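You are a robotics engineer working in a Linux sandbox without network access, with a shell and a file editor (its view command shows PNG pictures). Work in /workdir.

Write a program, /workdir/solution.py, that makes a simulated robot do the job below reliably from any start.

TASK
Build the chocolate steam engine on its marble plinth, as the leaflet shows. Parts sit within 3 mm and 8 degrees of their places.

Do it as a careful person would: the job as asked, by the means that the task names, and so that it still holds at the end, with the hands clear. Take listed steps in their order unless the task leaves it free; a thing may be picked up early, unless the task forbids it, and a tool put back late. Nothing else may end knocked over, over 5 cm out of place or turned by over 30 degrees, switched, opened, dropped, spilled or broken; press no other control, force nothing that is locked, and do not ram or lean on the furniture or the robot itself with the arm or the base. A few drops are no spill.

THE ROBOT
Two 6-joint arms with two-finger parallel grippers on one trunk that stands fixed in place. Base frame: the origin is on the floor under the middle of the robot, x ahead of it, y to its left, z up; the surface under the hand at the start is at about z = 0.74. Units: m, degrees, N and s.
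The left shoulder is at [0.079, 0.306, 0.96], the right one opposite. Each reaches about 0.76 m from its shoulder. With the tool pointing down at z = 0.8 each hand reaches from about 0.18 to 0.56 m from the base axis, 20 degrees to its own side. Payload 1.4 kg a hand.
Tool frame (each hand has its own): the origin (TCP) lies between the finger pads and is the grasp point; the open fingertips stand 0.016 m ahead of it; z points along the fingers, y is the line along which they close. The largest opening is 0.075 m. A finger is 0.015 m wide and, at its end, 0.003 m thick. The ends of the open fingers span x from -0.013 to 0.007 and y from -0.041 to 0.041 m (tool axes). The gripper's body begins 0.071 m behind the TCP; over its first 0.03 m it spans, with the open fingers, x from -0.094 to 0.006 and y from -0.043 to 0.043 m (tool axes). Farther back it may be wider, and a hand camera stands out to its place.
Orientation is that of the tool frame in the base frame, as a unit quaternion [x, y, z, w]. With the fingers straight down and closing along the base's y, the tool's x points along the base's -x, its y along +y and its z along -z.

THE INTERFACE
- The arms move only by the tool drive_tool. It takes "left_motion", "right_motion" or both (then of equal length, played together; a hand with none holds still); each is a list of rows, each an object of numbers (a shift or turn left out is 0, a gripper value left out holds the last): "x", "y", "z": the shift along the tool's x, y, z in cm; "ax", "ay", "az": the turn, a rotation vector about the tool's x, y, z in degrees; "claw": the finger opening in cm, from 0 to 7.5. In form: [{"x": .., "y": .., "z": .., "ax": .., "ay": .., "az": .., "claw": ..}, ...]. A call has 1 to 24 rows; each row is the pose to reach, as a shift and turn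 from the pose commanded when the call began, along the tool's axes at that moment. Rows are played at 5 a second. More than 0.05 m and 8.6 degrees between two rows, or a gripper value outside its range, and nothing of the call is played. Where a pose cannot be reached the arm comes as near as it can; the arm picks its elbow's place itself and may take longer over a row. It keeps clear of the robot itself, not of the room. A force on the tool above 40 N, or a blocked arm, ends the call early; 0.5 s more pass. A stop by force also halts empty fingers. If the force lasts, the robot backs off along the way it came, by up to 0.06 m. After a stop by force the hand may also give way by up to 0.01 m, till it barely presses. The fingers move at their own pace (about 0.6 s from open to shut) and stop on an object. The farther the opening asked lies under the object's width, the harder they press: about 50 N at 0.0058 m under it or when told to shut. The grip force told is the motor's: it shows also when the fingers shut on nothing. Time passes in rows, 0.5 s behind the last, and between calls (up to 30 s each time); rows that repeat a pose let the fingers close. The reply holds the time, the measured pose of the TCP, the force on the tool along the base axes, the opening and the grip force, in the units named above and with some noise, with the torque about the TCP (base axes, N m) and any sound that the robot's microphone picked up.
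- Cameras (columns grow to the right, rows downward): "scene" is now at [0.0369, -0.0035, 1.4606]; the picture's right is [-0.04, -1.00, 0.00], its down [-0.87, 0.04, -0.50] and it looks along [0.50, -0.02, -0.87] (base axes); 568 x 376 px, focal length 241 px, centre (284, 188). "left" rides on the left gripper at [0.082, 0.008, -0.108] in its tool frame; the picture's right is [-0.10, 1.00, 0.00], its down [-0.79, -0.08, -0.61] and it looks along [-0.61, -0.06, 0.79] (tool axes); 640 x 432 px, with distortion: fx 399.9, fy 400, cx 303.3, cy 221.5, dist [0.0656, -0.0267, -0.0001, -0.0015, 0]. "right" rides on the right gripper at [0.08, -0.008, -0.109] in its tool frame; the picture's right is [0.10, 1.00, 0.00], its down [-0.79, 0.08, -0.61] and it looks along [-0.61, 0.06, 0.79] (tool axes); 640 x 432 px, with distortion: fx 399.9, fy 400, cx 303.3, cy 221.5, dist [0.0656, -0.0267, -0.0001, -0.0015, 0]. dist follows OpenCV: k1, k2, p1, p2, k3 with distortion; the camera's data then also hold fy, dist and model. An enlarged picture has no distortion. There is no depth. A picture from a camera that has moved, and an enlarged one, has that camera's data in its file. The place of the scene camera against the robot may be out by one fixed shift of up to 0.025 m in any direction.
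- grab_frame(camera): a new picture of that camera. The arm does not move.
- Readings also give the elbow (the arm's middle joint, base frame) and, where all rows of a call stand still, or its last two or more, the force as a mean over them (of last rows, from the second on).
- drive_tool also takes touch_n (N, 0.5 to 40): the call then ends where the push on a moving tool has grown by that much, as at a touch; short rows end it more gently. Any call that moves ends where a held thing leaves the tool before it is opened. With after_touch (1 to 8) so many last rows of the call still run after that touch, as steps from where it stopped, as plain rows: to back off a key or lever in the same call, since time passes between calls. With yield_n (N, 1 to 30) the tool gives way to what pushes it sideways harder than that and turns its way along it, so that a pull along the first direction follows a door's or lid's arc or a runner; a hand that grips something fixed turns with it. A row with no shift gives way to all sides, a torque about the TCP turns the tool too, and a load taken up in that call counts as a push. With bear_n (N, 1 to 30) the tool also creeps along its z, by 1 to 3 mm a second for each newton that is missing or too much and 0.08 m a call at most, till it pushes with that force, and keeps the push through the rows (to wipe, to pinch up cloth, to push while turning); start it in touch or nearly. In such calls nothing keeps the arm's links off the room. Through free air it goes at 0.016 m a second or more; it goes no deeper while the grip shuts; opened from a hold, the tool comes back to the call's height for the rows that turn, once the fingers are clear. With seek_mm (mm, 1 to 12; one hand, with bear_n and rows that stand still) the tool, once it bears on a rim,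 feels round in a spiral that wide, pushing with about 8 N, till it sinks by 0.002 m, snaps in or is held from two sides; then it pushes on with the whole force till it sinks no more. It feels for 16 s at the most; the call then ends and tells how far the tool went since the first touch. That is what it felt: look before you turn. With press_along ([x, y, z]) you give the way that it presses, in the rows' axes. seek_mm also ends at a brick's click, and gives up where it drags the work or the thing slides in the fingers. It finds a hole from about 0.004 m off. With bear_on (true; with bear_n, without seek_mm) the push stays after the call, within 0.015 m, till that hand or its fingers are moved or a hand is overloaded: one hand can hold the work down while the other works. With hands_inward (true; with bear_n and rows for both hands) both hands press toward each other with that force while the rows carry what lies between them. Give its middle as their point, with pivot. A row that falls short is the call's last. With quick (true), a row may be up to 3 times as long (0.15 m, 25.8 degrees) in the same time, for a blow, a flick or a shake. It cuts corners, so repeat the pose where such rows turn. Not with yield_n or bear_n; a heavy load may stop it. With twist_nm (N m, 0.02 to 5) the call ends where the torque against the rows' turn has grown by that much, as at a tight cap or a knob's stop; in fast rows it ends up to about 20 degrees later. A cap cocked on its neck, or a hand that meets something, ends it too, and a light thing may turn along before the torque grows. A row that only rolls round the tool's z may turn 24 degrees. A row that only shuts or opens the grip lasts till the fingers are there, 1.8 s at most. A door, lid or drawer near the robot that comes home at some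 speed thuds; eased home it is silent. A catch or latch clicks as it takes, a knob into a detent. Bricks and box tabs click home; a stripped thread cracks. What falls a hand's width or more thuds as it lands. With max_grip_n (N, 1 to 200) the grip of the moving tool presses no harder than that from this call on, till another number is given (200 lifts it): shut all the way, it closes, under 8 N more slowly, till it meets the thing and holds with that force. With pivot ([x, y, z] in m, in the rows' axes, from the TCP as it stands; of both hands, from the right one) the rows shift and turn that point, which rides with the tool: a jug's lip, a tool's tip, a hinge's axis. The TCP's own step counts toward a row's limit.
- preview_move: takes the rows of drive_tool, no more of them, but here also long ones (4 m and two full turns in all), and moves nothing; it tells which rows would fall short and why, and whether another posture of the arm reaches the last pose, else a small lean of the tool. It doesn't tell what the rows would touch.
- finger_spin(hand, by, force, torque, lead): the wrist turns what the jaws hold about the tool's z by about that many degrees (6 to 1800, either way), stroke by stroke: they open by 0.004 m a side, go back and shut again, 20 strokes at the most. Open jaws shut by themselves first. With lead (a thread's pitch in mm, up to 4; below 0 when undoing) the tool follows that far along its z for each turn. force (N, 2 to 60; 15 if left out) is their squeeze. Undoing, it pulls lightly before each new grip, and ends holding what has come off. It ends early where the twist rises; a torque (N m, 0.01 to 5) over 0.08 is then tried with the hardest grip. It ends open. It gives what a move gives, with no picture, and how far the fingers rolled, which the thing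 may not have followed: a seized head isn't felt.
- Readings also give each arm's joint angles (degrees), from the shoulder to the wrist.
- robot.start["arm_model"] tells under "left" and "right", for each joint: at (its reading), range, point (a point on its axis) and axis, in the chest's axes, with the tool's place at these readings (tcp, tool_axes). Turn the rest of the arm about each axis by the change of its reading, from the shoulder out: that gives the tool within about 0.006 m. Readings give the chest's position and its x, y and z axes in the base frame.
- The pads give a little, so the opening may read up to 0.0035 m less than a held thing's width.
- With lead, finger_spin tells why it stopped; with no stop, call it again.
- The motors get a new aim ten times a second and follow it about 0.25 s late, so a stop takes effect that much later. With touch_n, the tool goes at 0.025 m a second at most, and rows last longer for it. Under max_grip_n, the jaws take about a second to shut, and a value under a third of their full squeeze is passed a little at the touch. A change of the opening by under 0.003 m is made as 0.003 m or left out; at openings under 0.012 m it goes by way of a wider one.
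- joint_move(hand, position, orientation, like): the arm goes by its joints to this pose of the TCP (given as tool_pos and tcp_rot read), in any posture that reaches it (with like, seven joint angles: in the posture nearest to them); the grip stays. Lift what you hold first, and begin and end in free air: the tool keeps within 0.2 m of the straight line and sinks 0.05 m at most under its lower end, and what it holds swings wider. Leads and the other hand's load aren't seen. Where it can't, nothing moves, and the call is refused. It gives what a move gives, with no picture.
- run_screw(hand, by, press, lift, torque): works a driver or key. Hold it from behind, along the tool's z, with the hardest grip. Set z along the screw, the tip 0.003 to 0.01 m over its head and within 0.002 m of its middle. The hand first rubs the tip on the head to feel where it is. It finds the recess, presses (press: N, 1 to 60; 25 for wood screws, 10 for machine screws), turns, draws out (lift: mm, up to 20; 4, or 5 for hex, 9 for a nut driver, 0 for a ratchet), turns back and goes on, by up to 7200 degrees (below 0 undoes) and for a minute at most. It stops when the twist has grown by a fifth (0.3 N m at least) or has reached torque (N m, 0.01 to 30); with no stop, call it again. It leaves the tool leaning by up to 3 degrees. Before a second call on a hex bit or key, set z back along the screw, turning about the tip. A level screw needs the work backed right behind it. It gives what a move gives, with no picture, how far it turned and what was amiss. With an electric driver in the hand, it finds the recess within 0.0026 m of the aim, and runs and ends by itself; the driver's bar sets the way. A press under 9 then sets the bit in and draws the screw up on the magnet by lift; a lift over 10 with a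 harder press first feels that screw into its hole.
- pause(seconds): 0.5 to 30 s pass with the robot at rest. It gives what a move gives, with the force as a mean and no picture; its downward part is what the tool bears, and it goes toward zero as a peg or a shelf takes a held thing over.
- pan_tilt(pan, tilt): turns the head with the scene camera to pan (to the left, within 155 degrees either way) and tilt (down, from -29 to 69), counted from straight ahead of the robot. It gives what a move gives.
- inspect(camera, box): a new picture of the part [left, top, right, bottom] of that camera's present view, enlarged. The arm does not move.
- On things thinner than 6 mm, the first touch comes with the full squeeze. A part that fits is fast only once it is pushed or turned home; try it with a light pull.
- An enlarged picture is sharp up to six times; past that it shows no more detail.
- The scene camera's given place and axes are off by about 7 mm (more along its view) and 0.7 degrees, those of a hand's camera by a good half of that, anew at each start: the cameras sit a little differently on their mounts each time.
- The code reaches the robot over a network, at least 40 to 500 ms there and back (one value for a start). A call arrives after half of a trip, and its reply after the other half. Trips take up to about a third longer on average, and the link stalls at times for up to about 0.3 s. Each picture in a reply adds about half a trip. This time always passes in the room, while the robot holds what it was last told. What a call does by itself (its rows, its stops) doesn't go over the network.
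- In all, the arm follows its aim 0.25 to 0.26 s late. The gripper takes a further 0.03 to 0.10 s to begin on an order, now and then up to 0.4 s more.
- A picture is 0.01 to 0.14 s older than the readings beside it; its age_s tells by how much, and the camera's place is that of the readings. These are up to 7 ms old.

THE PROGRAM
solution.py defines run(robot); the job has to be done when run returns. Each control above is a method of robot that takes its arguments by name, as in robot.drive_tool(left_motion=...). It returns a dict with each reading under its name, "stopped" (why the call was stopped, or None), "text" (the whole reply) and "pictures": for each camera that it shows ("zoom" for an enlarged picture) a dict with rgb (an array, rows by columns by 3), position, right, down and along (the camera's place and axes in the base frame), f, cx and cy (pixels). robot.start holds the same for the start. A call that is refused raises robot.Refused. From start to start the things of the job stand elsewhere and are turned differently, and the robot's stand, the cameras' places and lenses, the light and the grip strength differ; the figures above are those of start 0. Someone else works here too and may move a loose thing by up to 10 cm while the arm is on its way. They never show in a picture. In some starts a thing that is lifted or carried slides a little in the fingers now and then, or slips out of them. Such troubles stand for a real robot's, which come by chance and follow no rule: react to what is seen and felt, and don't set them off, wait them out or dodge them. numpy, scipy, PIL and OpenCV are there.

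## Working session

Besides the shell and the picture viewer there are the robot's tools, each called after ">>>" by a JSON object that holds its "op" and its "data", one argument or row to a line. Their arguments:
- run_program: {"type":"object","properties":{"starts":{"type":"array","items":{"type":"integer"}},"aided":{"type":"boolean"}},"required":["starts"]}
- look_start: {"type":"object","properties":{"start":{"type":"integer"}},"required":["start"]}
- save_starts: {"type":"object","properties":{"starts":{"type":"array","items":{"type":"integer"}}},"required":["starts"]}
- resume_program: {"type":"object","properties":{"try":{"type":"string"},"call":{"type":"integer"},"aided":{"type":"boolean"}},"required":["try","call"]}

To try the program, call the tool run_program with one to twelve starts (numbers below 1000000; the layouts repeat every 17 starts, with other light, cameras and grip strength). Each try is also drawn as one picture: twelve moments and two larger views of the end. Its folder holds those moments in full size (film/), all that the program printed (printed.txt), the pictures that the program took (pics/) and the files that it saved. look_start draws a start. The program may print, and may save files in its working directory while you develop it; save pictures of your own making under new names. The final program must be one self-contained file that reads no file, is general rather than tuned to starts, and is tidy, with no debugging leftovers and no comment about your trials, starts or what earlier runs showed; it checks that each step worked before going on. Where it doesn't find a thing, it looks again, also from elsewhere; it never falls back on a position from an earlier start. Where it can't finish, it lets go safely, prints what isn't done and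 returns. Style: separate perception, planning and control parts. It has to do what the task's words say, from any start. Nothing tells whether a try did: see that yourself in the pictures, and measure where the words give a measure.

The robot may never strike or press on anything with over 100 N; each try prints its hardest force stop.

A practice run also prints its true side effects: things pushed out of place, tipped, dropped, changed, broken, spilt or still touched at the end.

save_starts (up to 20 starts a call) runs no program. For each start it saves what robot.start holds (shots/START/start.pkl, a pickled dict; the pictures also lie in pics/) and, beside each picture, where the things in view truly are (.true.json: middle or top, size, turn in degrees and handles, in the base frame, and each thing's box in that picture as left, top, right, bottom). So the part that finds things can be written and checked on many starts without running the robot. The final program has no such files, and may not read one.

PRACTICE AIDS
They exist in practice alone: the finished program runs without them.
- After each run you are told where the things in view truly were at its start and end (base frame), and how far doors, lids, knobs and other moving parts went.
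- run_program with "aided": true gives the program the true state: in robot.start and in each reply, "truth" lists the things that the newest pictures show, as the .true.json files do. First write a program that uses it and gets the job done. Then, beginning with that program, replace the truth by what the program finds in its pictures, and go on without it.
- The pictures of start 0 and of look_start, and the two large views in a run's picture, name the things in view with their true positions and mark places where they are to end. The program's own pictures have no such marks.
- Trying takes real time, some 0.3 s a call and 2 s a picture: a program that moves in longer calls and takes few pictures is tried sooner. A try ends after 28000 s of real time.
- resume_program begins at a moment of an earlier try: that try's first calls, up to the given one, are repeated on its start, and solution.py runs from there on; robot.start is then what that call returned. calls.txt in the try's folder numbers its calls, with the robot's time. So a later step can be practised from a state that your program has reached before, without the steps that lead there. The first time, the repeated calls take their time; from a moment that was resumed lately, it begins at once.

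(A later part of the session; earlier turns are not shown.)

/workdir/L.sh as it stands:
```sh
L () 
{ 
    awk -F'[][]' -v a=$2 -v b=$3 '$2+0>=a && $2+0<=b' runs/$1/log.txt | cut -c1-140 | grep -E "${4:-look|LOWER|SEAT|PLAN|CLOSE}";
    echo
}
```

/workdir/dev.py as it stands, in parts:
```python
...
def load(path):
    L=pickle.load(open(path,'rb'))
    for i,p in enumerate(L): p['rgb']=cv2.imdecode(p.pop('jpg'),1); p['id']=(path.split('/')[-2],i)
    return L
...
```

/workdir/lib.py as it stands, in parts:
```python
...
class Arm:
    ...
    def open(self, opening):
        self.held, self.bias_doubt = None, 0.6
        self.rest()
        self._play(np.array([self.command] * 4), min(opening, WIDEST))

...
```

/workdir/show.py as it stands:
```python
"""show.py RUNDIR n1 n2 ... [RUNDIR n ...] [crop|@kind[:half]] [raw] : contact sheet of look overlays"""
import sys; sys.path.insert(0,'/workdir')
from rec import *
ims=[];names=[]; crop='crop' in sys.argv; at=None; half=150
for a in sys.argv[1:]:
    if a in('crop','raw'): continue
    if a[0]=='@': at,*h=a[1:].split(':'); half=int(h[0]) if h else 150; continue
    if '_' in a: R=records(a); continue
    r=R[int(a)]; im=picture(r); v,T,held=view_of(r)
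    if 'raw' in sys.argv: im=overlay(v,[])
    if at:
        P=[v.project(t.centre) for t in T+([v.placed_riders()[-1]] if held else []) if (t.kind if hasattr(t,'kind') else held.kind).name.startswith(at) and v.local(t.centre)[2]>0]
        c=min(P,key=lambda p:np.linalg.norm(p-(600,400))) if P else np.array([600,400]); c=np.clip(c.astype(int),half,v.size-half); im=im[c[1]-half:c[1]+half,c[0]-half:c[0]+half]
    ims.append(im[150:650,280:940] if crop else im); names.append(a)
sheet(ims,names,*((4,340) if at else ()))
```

```bash
cd /workdir && grep -h -A1 "FROM gap" runs/04[68]*/log.txt | grep -v "^--" | sed 's/^\[ *[0-9]*\] //' | cut -c1-24 | paste - - | sort | uniq -c; grep -h GAPCH runs/048*/log.txt | head -20
```

```text
      1 FROM gap 24.7	CLOSE gap 18.5 F 2.9 mov
      1 FROM gap 29.7	CLOSE gap 18.5 F 2.6 mov
      1 FROM gap 29.9	CLOSE gap 17.6 F 3.6 mov
      1 FROM gap 29.9	CLOSE gap 17.7 F 4.0 mov
      1 FROM gap 29.9	CLOSE gap 17.9 F 4.3 mov
      1 FROM gap 29.9	CLOSE gap 18.0 F 4.8 mov
      1 FROM gap 29.9	CLOSE gap 18.4 F 1.4 mov
      1 FROM gap 29.9	CLOSE gap 18.5 F 1.7 mov
      1 FROM gap 30.0	CLOSE gap 14.9 F 5.4 mov
      1 FROM gap 30.0	CLOSE gap 16.6 F 4.9 mov
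      1 FROM gap 30.0	CLOSE gap 17.8 F 4.6 mov
      1 FROM gap 30.0	CLOSE gap 18.0 F 4.1 mov
      1 FROM gap 30.0	CLOSE gap 18.0 F 4.8 mov
      1 FROM gap 30.1	CLOSE gap 17.8 F 4.1 mov
      1 FROM gap 30.1	CLOSE gap 18.0 F 4.1 mov
      1 FROM gap 30.1	CLOSE gap 18.0 F 4.7 mov
      1 FROM gap 30.1	CLOSE gap 18.2 F 4.5 mov
      1 FROM gap 30.2	CLOSE gap 18.0 F 3.8 mov
      1 FROM gap 30.2	CLOSE gap 18.0 F 4.6 mov
      2 FROM gap 30.2	CLOSE gap 18.1 F 4.1 mov
      1 FROM gap 30.2	CLOSE gap 18.1 F 4.4 mov
      1 FROM gap 30.2	CLOSE gap 18.2 F 0.9 mov
      1 FROM gap 30.2	CLOSE gap 18.4 F 0.5 mov
      1 FROM gap 30.2	CLOSE gap 18.4 F 1.8 mov
      1 FROM gap 30.2	CLOSE gap 18.5 F 1.9 mov
      1 FROM gap 30.4	CLOSE gap 15.7 F 2.8 mov
      1 FROM gap 30.4	CLOSE gap 17.7 F 2.1 mov
      1 FROM gap 30.4	CLOSE gap 18.0 F 4.6 mov
      1 FROM gap 30.4	CLOSE gap 18.2 F 3.4 mov
      1 FROM gap 30.4	CLOSE gap 18.6 F 1.5 mov
      1 FROM gap 30.4	CLOSE gap 18.7 F 1.4 mov
      1 FROM gap 30.4	CLOSE gap 18.7 F 1.9 mov
      1 FROM gap 30.4	CLOSE gap 18.8 F 2.0 mov
      1 FROM gap 30.4	CLOSE gap 19.0 F 1.1 mov
      1 FROM gap 30.5	CLOSE gap 18.2 F 3.7 mov
      1 FROM gap 30.6	CLOSE gap 18.0 F 3.1 mov
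      1 FROM gap 30.6	CLOSE gap 18.1 F 3.0 mov
      1 FROM gap 30.7	CLOSE gap 16.3 F 2.5 mov
      1 FROM gap 30.7	CLOSE gap 18.2 F 3.3 mov
      1 FROM gap 30.7	CLOSE gap 18.4 F 2.4 mov
      1 FROM gap 30.7	CLOSE gap 18.9 F 1.6 mov
      1 FROM gap 30.7	CLOSE gap 18.9 F 1.8 mov
      1 FROM gap 30.7	CLOSE gap 18.9 F 2.4 mov
      1 FROM gap 30.8	CLOSE gap 18.0 F 1.5 mov
      1 FROM gap 30.8	CLOSE gap 18.0 F 2.8 mov
      1 FROM gap 30.8	CLOSE gap 18.5 F 2.2 mov
      1 FROM gap 30.9	CLOSE gap 18.3 F 1.9 mov
      1 FROM gap 31.0	CLOSE gap 18.2 F 1.7 mov
      1 FROM gap 31.0	CLOSE gap 18.4 F 2.4 mov
      1 FROM gap 33.3	CLOSE gap 18.9 F 3.1 mov
      1 FROM gap 36.4	CLOSE gap 20.6 F 0.8 mov
      1 FROM gap 37.4	CLOSE gap 24.8 F 1.6 mov
[ 250] GAPCHANGE drive_tool 40.5 40.1 22.6
[ 123] GAPCHANGE drive_tool 50.8 50.4 6.9
[ 199] GAPCHANGE drive_tool 53.2 52.8 20.8
[ 389] GAPCHANGE drive_tool 32.9 32.2 7.2
[ 404] GAPCHANGE drive_tool 32.2 31.8 7.2
[ 670] GAPCHANGE drive_tool 22.4 11.5 0.0
[ 961] GAPCHANGE drive_tool 18.9 0.3 0.0
[ 988] GAPCHANGE drive_tool 20.6 15.0 5.8
[ 245] GAPCHANGE drive_tool 53.0 10.3 0.1
[1174] GAPCHANGE drive_tool 18.2 15.8 4.6
[ 921] GAPCHANGE drive_tool 46.9 23.5 0.2
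[ 231] GAPCHANGE drive_tool 50.3 19.4 0.0
[ 364] GAPCHANGE drive_tool 40.1 39.7 23.7
[ 366] GAPCHANGE drive_tool 39.7 15.4 0.0
```

```bash
cd /workdir && grep -A2 "left the tool" runs/*/log.txt | grep TROUBLE | grep -v "has slipped" | cut -c1-160; grep -n "JAW_\|SPARE_TO\|\.close(" src/*.py | cut -c1-170; sed -n 88,112p src/40_catalogue.py; cat ed.py
```

```text
runs/048_start108/log.txt:[ 858] TROUBLE the left arm was stopped: stopped in row 1 (left hand): the held thing left the tool; the commanded pose is now the mea
src/60_grasping.py:8:SPARE_TO_TAKE, SPARE_TO_LEAVE = 10 * MM, 5 * MM
src/60_grasping.py:9:WIDEST, JAW_STEP, JAW_LEAD, PAD = 75 * MM, 3 * MM, 1.35 * MM, 8 * MM * Z
src/60_grasping.py:60:    spare: float = SPARE_TO_TAKE
src/60_grasping.py:65:        return min(self.width + JAW_LEAD + JAW_STEP * round((self.spare - JAW_LEAD) / JAW_STEP), WIDEST)
src/60_grasping.py:129:    spares, risks = SPARE_TO_TAKE + 0.7 * np.minimum(widths, 40 * MM) * angles, risks + (angles / (25 * DEG)) ** 2
src/60_grasping.py:153:        self.openings = planner.openings if source else planner.widths + SPARE_TO_LEAVE
src/60_grasping.py:271:        return grasps + [replace(g, cost=g.cost + 2, spare=SPARE_TO_LEAVE) for g in grasps if self.aloft]
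src/62_paths.py:64:    spares = SPARE_TO_LEAVE + np.array([0, 2, 4, 6, 9, 12]) * MM
src/70_control.py:197:            for gap in (opening + 2 * JAW_STEP, opening):
src/80_task.py:291:            arm.close(PLINTH.grip_n)
src/80_task.py:399:        arm.close(thing.kind.grip_n)
src/80_task.py:498:        room = clearance(goal @ inv(arm.held.pose), hand_balls(arm.gap + SPARE_TO_LEAVE), self.scene.boards, 1.5 * MM)
    return pose(rot(np.arange(count)[:, None] * 2 * np.pi / count * axis))


@dataclass(eq=False)
class Kind:
    """A sort of part. A pinch is (point, closing axis, width, cost).

    It can be put down with any of downs pointing down, and may also come to lie with one of perches so.
    """
    name: str
    shape: Shape
    symmetries: np.ndarray
    downs: list
    pinches: list
    grip_n: float = 10
    weight_n: float = 0.1
    enough_support: float = 0.6
    perches: tuple = ()

    def nearest_twin(self, T, other):
        """Of the poses in which the part looks as it does at T, the one that is turned least from the other."""
        twins, axis = T @ self.symmetries, self.shape.spin_axis
        twin = twins[pose_gap(twins, other)[1].argmin()]
        if axis is None:
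            return twin
class Ed:
    def __init__(s,p): s.p='/workdir/src/'+p; s.t=open(s.p).read()
    def __call__(s,a,b):
        assert s.t.count(a)==1,(s.t.count(a),a); s.t=s.t.replace(a,b); return s
    def between(s,a,b,new):
        """replace from the start of a up to the start of b"""
        assert s.t.count(a)==1,(s.t.count(a),a); i=s.t.index(a); j=s.t.index(b,i+1) if b else len(s.t); s.t=s.t[:i]+new+s.t[j:]; return s
    def __enter__(s): return s
    def __exit__(s,e,*a):
        if e is None: open(s.p,'w').write(s.t)
```

```bash
cd /workdir && . ./L.sh; L 048_start107 900 1100 | cut -c1-170 | head -90
```

```text
[ 900] look163 d=0.5mm 0.0deg sup 0.96  
[ 904] look164 d=0.1mm 0.0deg sup 0.97  
[ 907] CLOSE gap 46.9 F 10.8 moved [-0.1 -0.8 -1.2]
[ 911] look165 d=0.1mm 0.0deg sup 0.00 NO FIT held 0.99/285 [-0.2 -0.1 0.6 -0.1 -0.4 -0.1]
[ 911] PLAN roof in hand -> r cost 0.2/0 w48 seat13 (507,-86,887) 14v yaw178 0s
[ 916] look166 d=1.2mm 0.2deg sup 0.89  held 1.00/284 [0.2 0.1 3.2 0.3 3.3 0.1]
[ 920] look167 d=1.2mm 0.2deg sup 0.91  held 0.99/284 [-0.2 -0. -0.1 -0. 0.5 0.]
[ 937] look169 d=1.4mm 0.3deg sup 0.71 foot:0.52/122 cab:0.10/144 truf:0.43/84 truf:0.46/47 
[ 942] look170 d=1.5mm 0.2deg sup 0.79 cab:0.47/118 roof:0.00/144 
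[ 947] look171 d=1.1mm 0.2deg sup 0.80 cab:0.44/164 truf:0.42/38 roof:0.01/27 
[ 950] look172 d=0.0mm 0.0deg sup 0.85 truf:0.46/39 roof:0.00/26 
[ 955] look173 d=1.0mm 0.3deg sup 0.83 roof:0.00/73 
[ 960] look174 d=2.1mm 0.4deg sup 0.77 foot:0.50/123 truf:0.19/91 truf:0.36/90 
[ 965] look175 d=1.4mm 0.1deg sup 0.86 truf:0.45/29 roof:0.00/29 
[ 965] SEATED False cab [-0.4 0.5 0.1] 0.5
[ 979] look177 d=0.5mm 0.1deg sup 0.71 foot:0.44/225 boil:0.46/129 roof:0.00/27 
[ 982] look178 d=0.1mm 0.0deg sup 0.72 foot:0.45/224 boil:0.46/129 roof:0.00/27 
[ 986] look179 d=0.9mm 0.2deg sup 0.84  
[ 989] look180 d=0.0mm 0.0deg sup 0.85  
[ 994] look181 d=1.7mm 0.1deg sup 0.76 foot:0.54/130 boil:0.50/146 truf:0.27/74 truf:0.38/82 
[ 997] look182 d=0.1mm 0.0deg sup 0.74 foot:0.53/131 boil:0.49/150 truf:0.22/74 truf:0.31/86 
[1000] look183 d=0.1mm 0.0deg sup 0.74 foot:0.49/130 boil:0.47/150 truf:0.35/75 truf:0.30/91 
[1005] look184 d=0.9mm 0.2deg sup 0.78 bunk:0.13/134 truf:0.07/47 
[1005] SEATED True lamp [0.9 -0. 0.] 0.1
[1011] look185 d=3.0mm 0.5deg sup 0.82  
[1015] look186 d=0.7mm 0.1deg sup 0.93  
[1019] look187 d=1.1mm 0.1deg sup 0.91  
[1023] look188 d=0.7mm 0.2deg sup 0.90  
[1027] look189 d=1.0mm 0.3deg sup 0.96  
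[1033] look190 d=0.2mm 0.0deg sup 0.95  
[1038] look191 d=0.9mm 0.6deg sup 0.92  
[1042] look192 d=2.2mm 0.3deg sup 0.88 plin:0.27/33 
[1047] look193 d=0.9mm 0.3deg sup 0.84  
[1051] look194 d=0.4mm 0.3deg sup 0.98  
[1056] look195 d=1.0mm 0.1deg sup 0.97  
[1061] look196 d=1.8mm 0.2deg sup 0.58 boil:0.02/38 roof:0.00/155 
[1064] look197 d=0.3mm 0.1deg sup 0.67 roof:0.00/154 
[1068] look198 d=1.1mm 0.4deg sup 0.55 foot:0.28/37 boil:0.48/56 truf:0.24/84 truf:0.51/95 roof:0.00/167 
[1072] look199 d=0.8mm 0.2deg sup 0.75 roof:0.00/155 
[1072] SEATED False cab [-0.2 -0.1 0.1] 0.2
[1086] look201 d=0.5mm 0.1deg sup 0.71 foot:0.44/225 boil:0.46/132 roof:0.00/28 
[1089] look202 d=0.2mm 0.0deg sup 0.72 foot:0.46/226 boil:0.49/128 roof:0.00/29 
[1093] look203 d=1.9mm 0.4deg sup 0.72 foot:0.55/201 boil:0.49/113 bunk:0.23/109 roof:0.02/75 
[1096] look204 d=0.1mm 0.0deg sup 0.73 foot:0.48/201 bunk:0.30/109 roof:0.01/75 
[1100] look205 d=0.8mm 0.2deg sup 0.76 foot:0.52/132 boil:0.47/155 truf:0.22/71 truf:0.32/78 
```

```bash
cd /workdir && cat src/54_finding.py; sed -n 205,240p src/40_catalogue.py
```

```text
# ======================================================================================
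# Perception: finding things that lie on the table
# ======================================================================================

DECKS = {BOARD: TABLE_Z + 6 * MM, PLINTH: TABLE_Z + 20 * MM, FOOTPLATE: TABLE_Z + 70 * MM}
NEAREST, FARTHEST = 0.21, (0.95, 0.8)  # ahead, and to either side; what shows beyond that isn't on the table
OVERTURNED = pose(rot(np.pi * Y), BUNKER.shape.high * Z)


def floor_height(points, decks):
    """Height of the table, or of the highest of these flat things, under these points."""
    floor = np.full(points.shape[:-1], TABLE_Z)
    for deck in decks:
        over = np.all(np.abs(apply(inv(deck.pose), points)[..., :2]) < deck.shape.high[:2], -1)
        floor = np.maximum(floor, DECKS[deck.kind] * (over & (points[..., 2] > DECKS[deck.kind] - 12 * MM)))
    return floor


def is_aloft(thing):
    """Whether a part lies on the engine rather than on the table."""
    return thing.corners[:, 2].min() > TABLE_Z + 12 * MM


def level_spread(T, across, up, tilt, turn):
    """Covariance, in the axes of pose T, from standard deviations along and about the room's axes."""
    return spread_seen_from(pose(T[:3, :3]), spread_of((across, across, up), (tilt, tilt, turn)))


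def resting_spread(thing, across, turn, doubt=0.0, tilt=5 * DEG):
    """A fixture lies flat on the table; a part may lean on a rib or a board's edge, and more so on the engine."""
    if thing.kind not in PARTS:
        return level_spread(thing.pose, across, 0.2 * MM + doubt, 0.1 * DEG + doubt, turn)
    if is_aloft(thing):
        return level_spread(thing.pose, across, 3 * MM, 2 * tilt, turn)
    return level_spread(thing.pose, across, 1.5 * MM + doubt, min(tilt, 3 * MM / thing.shape.radius), turn)


def leaning(T, shape, decks):
    """The pose that a part takes when let down from a level pose onto the table and these flat things."""
    middle = apply(T, shape.centre)
    points = apply(T, shape.surface_points(3 * MM))
    floor = floor_height(points, decks)
    if np.ptp(floor) == 0:
        return shift((floor - points[:, 2]).max() * Z) @ T
    rise, *slopes = linprog([1, 0, 0], -np.column_stack([np.ones(len(points)), (points - middle)[:, :2]]) / MM,
                            (points[:, 2] - floor) / MM, bounds=[(None, None)] + [(-0.3, 0.3)] * 2).x
    return pose(turn_between(Z, [-slopes[0], -slopes[1], 1]), middle + rise * Z) @ shift(-middle) @ T


def table_outline(view, stride):
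    """Which cells of a coarse grid lie within the outline of the table top."""
    top = view.chart(8)[..., TABLE] > 0.9
    top &= view.at_height(8.0 * np.indices(top.shape[::-1]).T + 4, TABLE_Z)[..., 0] > NEAREST
    top = cv2.morphologyEx(top.astype(np.uint8), cv2.MORPH_OPEN, np.ones((3, 3)))
    count, labels, stats, _ = cv2.connectedComponentsWithStats(top)
    mask = np.zeros(view.size[::-1] // stride, np.uint8)
    if count > 1:
        cells = np.argwhere(labels == 1 + stats[1:, cv2.CC_STAT_AREA].argmax())[:, ::-1]
        cv2.fillConvexPoly(mask, cv2.convexHull(((cells + 0.5) * 8 / stride).astype(np.int32)), 1)
    return mask > 0


def credit(fit, thing):
    """How well a fit bears a thing out, as a factor of about 1 at best."""
    return fit.support(thing)[0] ** 2 * (1 + 0.4 * fit.edges[thing].crease_support()) / (1 + fit.strain() / 50)


def presence(view, thing, others):
    """From -1 to 1, how much better the picture's colours suit the thing being there than what is behind it."""
    corners = view.project(thing.corners)
    grid = np.stack(np.meshgrid(*np.linspace(corners.min(0), corners.max(0), 30).T), -1).reshape(-1, 2)
    grid, around = grid[view.holds(grid)], [t for t in others if view.may_show(t)] + view.placed_riders()
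    if not len(grid):
        return 0.0
    there, behind = [view.cast(grid, bodies).material % UNKNOWN for bodies in (around + [thing], around)]
    like, cells = view.likeness(view.colours(grid[None])[0]), np.arange(len(grid))
    evidence = like[cells, there] - like[cells, behind]
    return float(evidence.sum() / (np.abs(evidence).sum() + 30))


def shows_divider(view, bunker, others):
    """1 if the picture shows the bunker's divider, -1 if it shows none where it should be, 0 if it can't tell."""
    grid = np.stack(np.broadcast_arrays(np.linspace(-11, 11, 12)[:, None], np.linspace(-7, 7, 29), 19.4), -1)
    points = apply(bunker.pose, grid * MM)
    pixels, depth = view.project(points), np.linalg.norm(points - view.eye, axis=-1)
    hits = view.cast(pixels.reshape(-1, 2), [t for t in others if view.may_show(t)] + view.placed_riders() + [bunker])
    rows = np.flatnonzero(((hits.nearness.reshape(depth.shape) * (depth - 1 * MM) < 1) & view.holds(pixels, 3)).all(1))
    if len(rows) < 5:
        return 0
    across = np.log(view.colours(pixels[rows[1:-1]]) + 8).mean(0)
    return 1 if np.abs(across[4:-4] - (across[:-8] + across[8:]) / 2).max() > 0.13 else -1


def way_up_is_right(view, thing, others):
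    """1, -1, or 0 if the picture can't tell; only the bunker has the same outline both ways up."""
    if thing.kind is not BUNKER:
        return 1
    return shows_divider(view, thing, others) or -shows_divider(view, thing.at(thing.pose @ OVERTURNED), others)


class Finder:
    """Looks through one view for a thing of some kind that the known things don't account for.

    on_table keeps the search within the table's outline; aloft extends it to what may lie on the engine, and
    propped to attitudes in which a part stays only by leaning on something. level is the height that it lies on,
    if that is known.
    """

    def __init__(self, view, kind, known, on_table=False, aloft=False, propped=False, level=None):
        self.view, self.kind, self.aloft, self.propped, self.level = view, kind, aloft, propped, level
        self.known = [t for t in known if view.may_show(t)]
        self.decks = [t for t in known
                      if t.kind is BOARD or (aloft and t.kind in DECKS and (t.seat or t.kind is PLINTH))]
        downs = [*kind.downs, *kind.perches]
        self.rests = np.concatenate(list(kind.rests(kind.all_ways_down() if propped else downs, 15 * DEG)))
        self.sample = self._laid(self.rests[0], view.middle)
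        self.stride = stride_for(view, self.sample)
        hiding = [t for t in self.known if t.kind is not BOARD or kind is BOARD]
        self.gain = (surprise_chart if aloft and hiding else gain_chart)(view, self.stride, hiding)
        if on_table:
            self.gain *= table_outline(view, self.stride)[..., None]

    def _laid(self, rest, pixel):
        """A thing resting so, with its middle at that pixel."""
        height = apply(rest, self.kind.shape.centre)[2]
        floors = [DECKS[deck.kind] for deck in self.decks if self.kind in PARTS
                  and floor_height(self.view.at_height(pixel, DECKS[deck.kind] + height), [deck]) > TABLE_Z]
        middle = self.view.at_height(pixel, (self.level or max(floors, default=TABLE_Z)) + height)
        return Thing(shift(middle - height * Z) @ rest, self.kind.shape, kind=self.kind)

    def spots(self, most=18):
        """Pixels round which the mix of colours is most like the kind's; the rarer a colour, the more it counts."""
        areas = Template(self.view, [self.sample], self.stride, 50).areas
        blur, shares, shown = 0.5 * np.sqrt(areas.sum() / np.pi), areas / areas.sum(), np.maximum(self.gain, 0)
        weights = {m: (shown[..., m].mean() + 0.005) ** -0.5 for m in np.flatnonzero(areas)}
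        heat = 0
        for m, weight in weights.items():
            here, around = [cv2.GaussianBlur(shown[..., m], (0, 0), size) for size in (blur, 3 * blur)]
            heat += weight * np.minimum(here, shares[m]) * np.minimum(1.2 - around, 1)
        heat /= sum(weight * shares[m] for m, weight in weights.items())
        spots, least = [], max(0.15, 0.4 * heat.max())
        while len(spots) < most and heat.max() > least:
            row, column = np.unravel_index(heat.argmax(), heat.shape)
            spots.append((np.array([column, row]) + 0.5) * self.stride)
            cv2.circle(heat, (int(column), int(row)), int(3 * blur), 0, -1)
        return spots

    def _slid(self, rest, pixel, share):
        template = Template(self.view, [self._laid(rest, pixel)], self.stride, 20)
        score, offset = template.slide(self.gain, int(share * max(template.material.shape)) + 1)
        return score, rest, pixel + offset

    def _guesses(self, spot, most):
        """The few distinct poses of rest near that pixel whose colours match best."""
        probes = sorted((self._slid(rest, spot, 0.4) for rest in self.rests), key=lambda t: -t[0])
        probes = sorted((self._slid(rest, pixel, 0.15) for _, rest, pixel in probes[:6 * most]), key=lambda t: -t[0])
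        guesses = []
        for score, rest, pixel in probes:
            thing = self._laid(rest, pixel)
            fresh = all(self.kind.misfit(other.pose, thing.pose)[1] > 35 * DEG for other in guesses)
            upright = rest[2, 2] > 0.9 and self.kind.shape.spin_axis is not None
            if fresh and score > 0.5 * probes[0][0] > 0 and (len(guesses) < most or upright):
                guesses.append(thing)
        return guesses

    def _let_down(self, thing):
        """The part, leaning on what is under it, with its middle at the same pixel."""
        if self.kind in PARTS and not self.level:
            pixel = self.view.project(thing.centre)
            thing.pose = leaning(thing.pose, thing.shape, self.decks)
            thing.pose = shift(self.view.at_height(pixel, thing.centre[2]) - thing.centre) @ thing.pose
        return thing

    def _rate(self, thing, doubt, reach):
        """Fit the thing to the picture's edges; gives its merit, and the share and number of its edges found."""
        thing.spread = resting_spread(thing, 10 * MM, 15 * DEG, doubt)
        fit = Fit(self.view, self.known + [thing], [thing], [thing], (), np.geomspace(reach, 1.5 * MM, 3), strict=True)
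        score = Template(self.view, [thing], self.stride).slide(self.gain, 0)[0]
        area = score * (self.stride * np.linalg.norm(thing.centre - self.view.eye) / self.view.f) ** 2
        likely = 1 if thing.pose[2, 2] > 0.9 else 0.9 if thing.pose[2, 2] > -0.9 else 0.8
        return likely * (0.7 if self.propped else 1) * area * credit(fit, thing), *fit.support(thing)

    def _convincing(self, thing, share, count):
        """Whether a find is more than a shadow; in odd places and attitudes it takes more to be sure of that."""
        if self.kind in PARTS and (np.abs(thing.centre[:2]) > FARTHEST).any():
            return False
        if self.aloft or self.propped:
            return count > 2 * FEW_EDGES and share > 0.7 and presence(self.view, thing, self.known) > 0.6
        return count > 12 and share > self.kind.enough_support

    def candidates(self, spots=None, doubt=0.0, rival=None, most=5):
        """The things, with their merits, that the picture bears out well enough.

        doubt is that of the camera's height; a rival is what is believed to be there, and has the benefit of the doubt.
        """
        found, reach = {}, max(0.12 * self.kind.shape.radius, 4 * MM)
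        for tried, spot in enumerate(spots or self.spots()):
            if tried >= 6 and (found or self.aloft or self.propped):
                break
            for thing in map(self._let_down, self._guesses(spot, most)):
                merit, share, count = self._rate(thing, doubt, reach)
                if merit > 0 and self._convincing(thing, share, count):
                    found[thing] = merit * (1.1 if rival and alike(thing, rival) else 1)
        if rival:
            twin = rival.at(rival.pose)
            merit, share, count = self._rate(twin, doubt, 2 * MM)
            if merit > 0 and count > 12 and share > self.kind.enough_support:
                found[twin] = merit * (1.07 if alike(twin, rival) else 0.97)
        return found

    def find(self, **options):
        """The thing that the picture bears out best, or None."""
        found = self.candidates(**options)
        return max(found, key=found.get, default=None)


def alike(thing, other):
    """Whether two guesses at a thing's pose are nearly the same."""
    offset, angle = thing.kind.misfit(thing.pose, other.pose)
    return np.linalg.norm(offset) < 0.6 * thing.shape.radius and angle < 25 * DEG
    """Where a part goes on its carrier, and how far above that it first meets what guides it.

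    slides are heights from which it may go home by itself where the fingers have no room; play is its room along each
    axis; tight is an axis along which the fingers should centre it; steep is the sine of the least angle at which the
    hand camera should look down on it.
    """
    kind: Kind
    carrier: Kind
    place: tuple
    entry: float
    slides: tuple = ()
    play: tuple = CLOSE_PLAY
    tight: tuple = (0, 0, 0)
    steep: float = 0.55


STEPS = [[Seat(WHEELSET, PLINTH, (x, 0, 42), 20, tight=(0, 1, 0)) for x in AXLES],
         [Seat(FOOTPLATE, PLINTH, (-4.1, 0, 61), 8)],
         [Seat(BOILER, FOOTPLATE, (-29.85, 0, 8.9), 6.5)],
         [Seat(BUNKER, FOOTPLATE, (83.1, 0, 8.9), 6.5), Seat(CAB, FOOTPLATE, (43, 0, 8.9), 6.5)],
         [Seat(LAMP, FOOTPLATE, (-89.6, 0, 8.9), 9.1, (4, 7))]
         + [Seat(kind, BOILER, (x, 0, 48), 9, (5,)) for kind, x in zip((FUNNEL, STEAM_DOME, SAND_DOME), BOILER_PEGS)],
         [Seat(TRUFFLE, BUNKER, (0, 12.3 * s, 13), 11, (3, 6, 9, 12, 15), (3, 1.2, 0.3), steep=0.8) for s in BOTH],
         [Seat(ROOF, CAB, (0, 0, 50.2), 6)]]
SEATS = [seat for step in STEPS for seat in step]
FIXTURES = [PLINTH, LEAFLET, BOARD, BOARD]
PARTS = sorted((seat.kind for seat in SEATS), key=lambda kind: -kind.shape.radius)


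@dataclass(eq=False)
class Thing(Body):
    """A body of a known kind; seat is where it sits on the engine, if it does."""
    kind: Kind = None
    seat: Seat = None

    def at(self, T, spread=None):
```

```bash
cd /workdir && grep -n "SURVEY\|TROUBLE\|FORGOT\|ENGINE\|INSPECT\|verdict\|LOOKINTO\|STOP" runs/048_start107/log.txt | sed -n '/921/,$p' | cut -c1-160 | head -40; python3 - <<'E'
import pickle,glob,numpy as np
np.set_printoptions(precision=0,suppress=True)
for f in sorted(glob.glob('runs/048_start107/state09*.pkl')):
    S=pickle.load(open(f,'rb')); print(f,[(n,T[:3,3]*1e3,round(T[2,2],2),s) for n,T,s,_ in S['things'] if n in('roof','cab','plinth','leaflet','board')])
E
cat S.sh; ./S.sh b 048_start107 168 169 170 173 >/dev/null 2>&1; ls -la tmp/b.png
```

```text
554:[ 921] STOP stopped in row 7 (right hand): the held thing left the tool; the commanded pose is now the measured one []
555:[ 921] TROUBLE the roof has slipped out of the fingers
558:[ 932] ENGINE moved 0.0
559:[ 932] FORGOT []
560:[ 932] SURVEY168 missing []
561:[ 932] INSPECT
564:[ 937] verdict cab -0.5 (0.27, 134) False False
565:[ 937] verdict lamp 0.0 (0.0, 0) False False
566:[ 937] verdict truffle 0.1 (0.43, 89) False False
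567:[ 937] verdict truffle 0.1 (0.47, 48) False False
570:[ 942] verdict cab 0.1 (0.5, 115) False False
571:[ 942] verdict lamp 0.0 (0.0, 0) False False
572:[ 942] verdict funnel 0.9262930971879758 (0.83, 156) [-0.1 0.5 0.] 0
573:[ 942] verdict truffle 0.0 (0.7, 22) False False
574:[ 942] verdict truffle 0.0 (0.0, 3) False False
577:[ 947] verdict cab 0.1 (0.48, 168) False False
578:[ 947] verdict lamp 0.0 (0.0, 0) False False
579:[ 947] verdict sand dome 0.6973826835036018 (0.74, 80) [-0.3 0.8 0.1] 0
580:[ 947] verdict truffle 0.1 (0.47, 39) False False
581:[ 947] verdict truffle 0.0 (0.43, 21) False False
583:[ 950] verdict cab 0.1 (0.46, 161) False False
586:[ 955] verdict cab -0.5 (0.41, 205) False False
589:[ 960] verdict cab -0.5 (0.33, 174) False False
592:[ 965] verdict cab 0.1 (0.52, 193) False False
594:[ 965] TROUBLE the cab doesn't sit in its place
597:[ 975] ENGINE moved 0.0
598:[ 975] FORGOT []
599:[ 975] SURVEY176 missing ['cab']
600:[ 975] INSPECT
604:[ 982] verdict lamp 0.0 (0.0, 0) False False
605:[ 982] verdict truffle 0.4796456415844779 (0.62, 46) [-0.6 0.4 0.] 0
606:[ 982] verdict truffle 0.0 (0.49, 11) False False
610:[ 989] verdict lamp 0.7 (1.0, 35) [0.4 -0.1 -0.] 0
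611:[ 989] verdict truffle 0.4367806766399318 (0.63, 49) [-0.9 0.2 -0.] 0
612:[ 989] verdict truffle 0.9596332307419965 (0.78, 64) [0. 0.6 0.] 0
616:[ 997] verdict lamp 0.0 (0.0, 0) False False
617:[ 997] verdict sand dome 0.5690862044546614 (0.7, 81) [-0.2 0.9 0.1] 0
618:[ 997] verdict truffle 0.1 (0.26, 66) False False
619:[ 997] verdict truffle 0.1 (0.39, 78) False False
621:[1000] verdict lamp 0.0 (0.0, 0) False False
runs/048_start107/state0911.pkl [('plinth', array([512., -48., 740.]), np.float64(1.0), None), ('board', array([ 485., -377.,  741.]), np.float64(1.0), None), ('board', array([507., 296., 740.]), np.float64(1.0), None), ('leaflet', array([ 754., -147.,  740.]), np.float64(1.0), None), ('cab', array([510., -86., 810.]), np.float64(1.0), 6)]
runs/048_start107/state0932.pkl [('plinth', array([512., -48., 740.]), np.float64(1.0), None), ('board', array([ 485., -376.,  741.]), np.float64(1.0), None), ('board', array([506., 294., 740.]), np.float64(1.0), None), ('leaflet', array([ 754., -147.,  740.]), np.float64(1.0), None), ('cab', array([511., -86., 810.]), np.float64(1.0), 6), ('roof', array([ 615., -100.,  764.]), np.float64(-0.01), None)]
runs/048_start107/state0975.pkl [('plinth', array([512., -48., 740.]), np.float64(1.0), None), ('board', array([ 481., -377.,  741.]), np.float64(1.0), None), ('board', array([507., 295., 740.]), np.float64(1.0), None), ('leaflet', array([ 754., -147.,  740.]), np.float64(1.0), None), ('roof', array([ 615., -100.,  764.]), np.float64(-0.01), None)]
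#!/bin/bash
# S.sh OUT RUN n n ... : contact sheet
o=$1; shift; cd /workdir; rm -f tmp/a.png tmp/$o.png
python3 -c "import sys; sys.argv=['x']+'$*'.split(); exec(open('show.py').read())" && [ $o != a ] && mv tmp/a.png tmp/$o.png
-rw-r--r-- 1 agent agent 1457860 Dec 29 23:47 tmp/b.png
```

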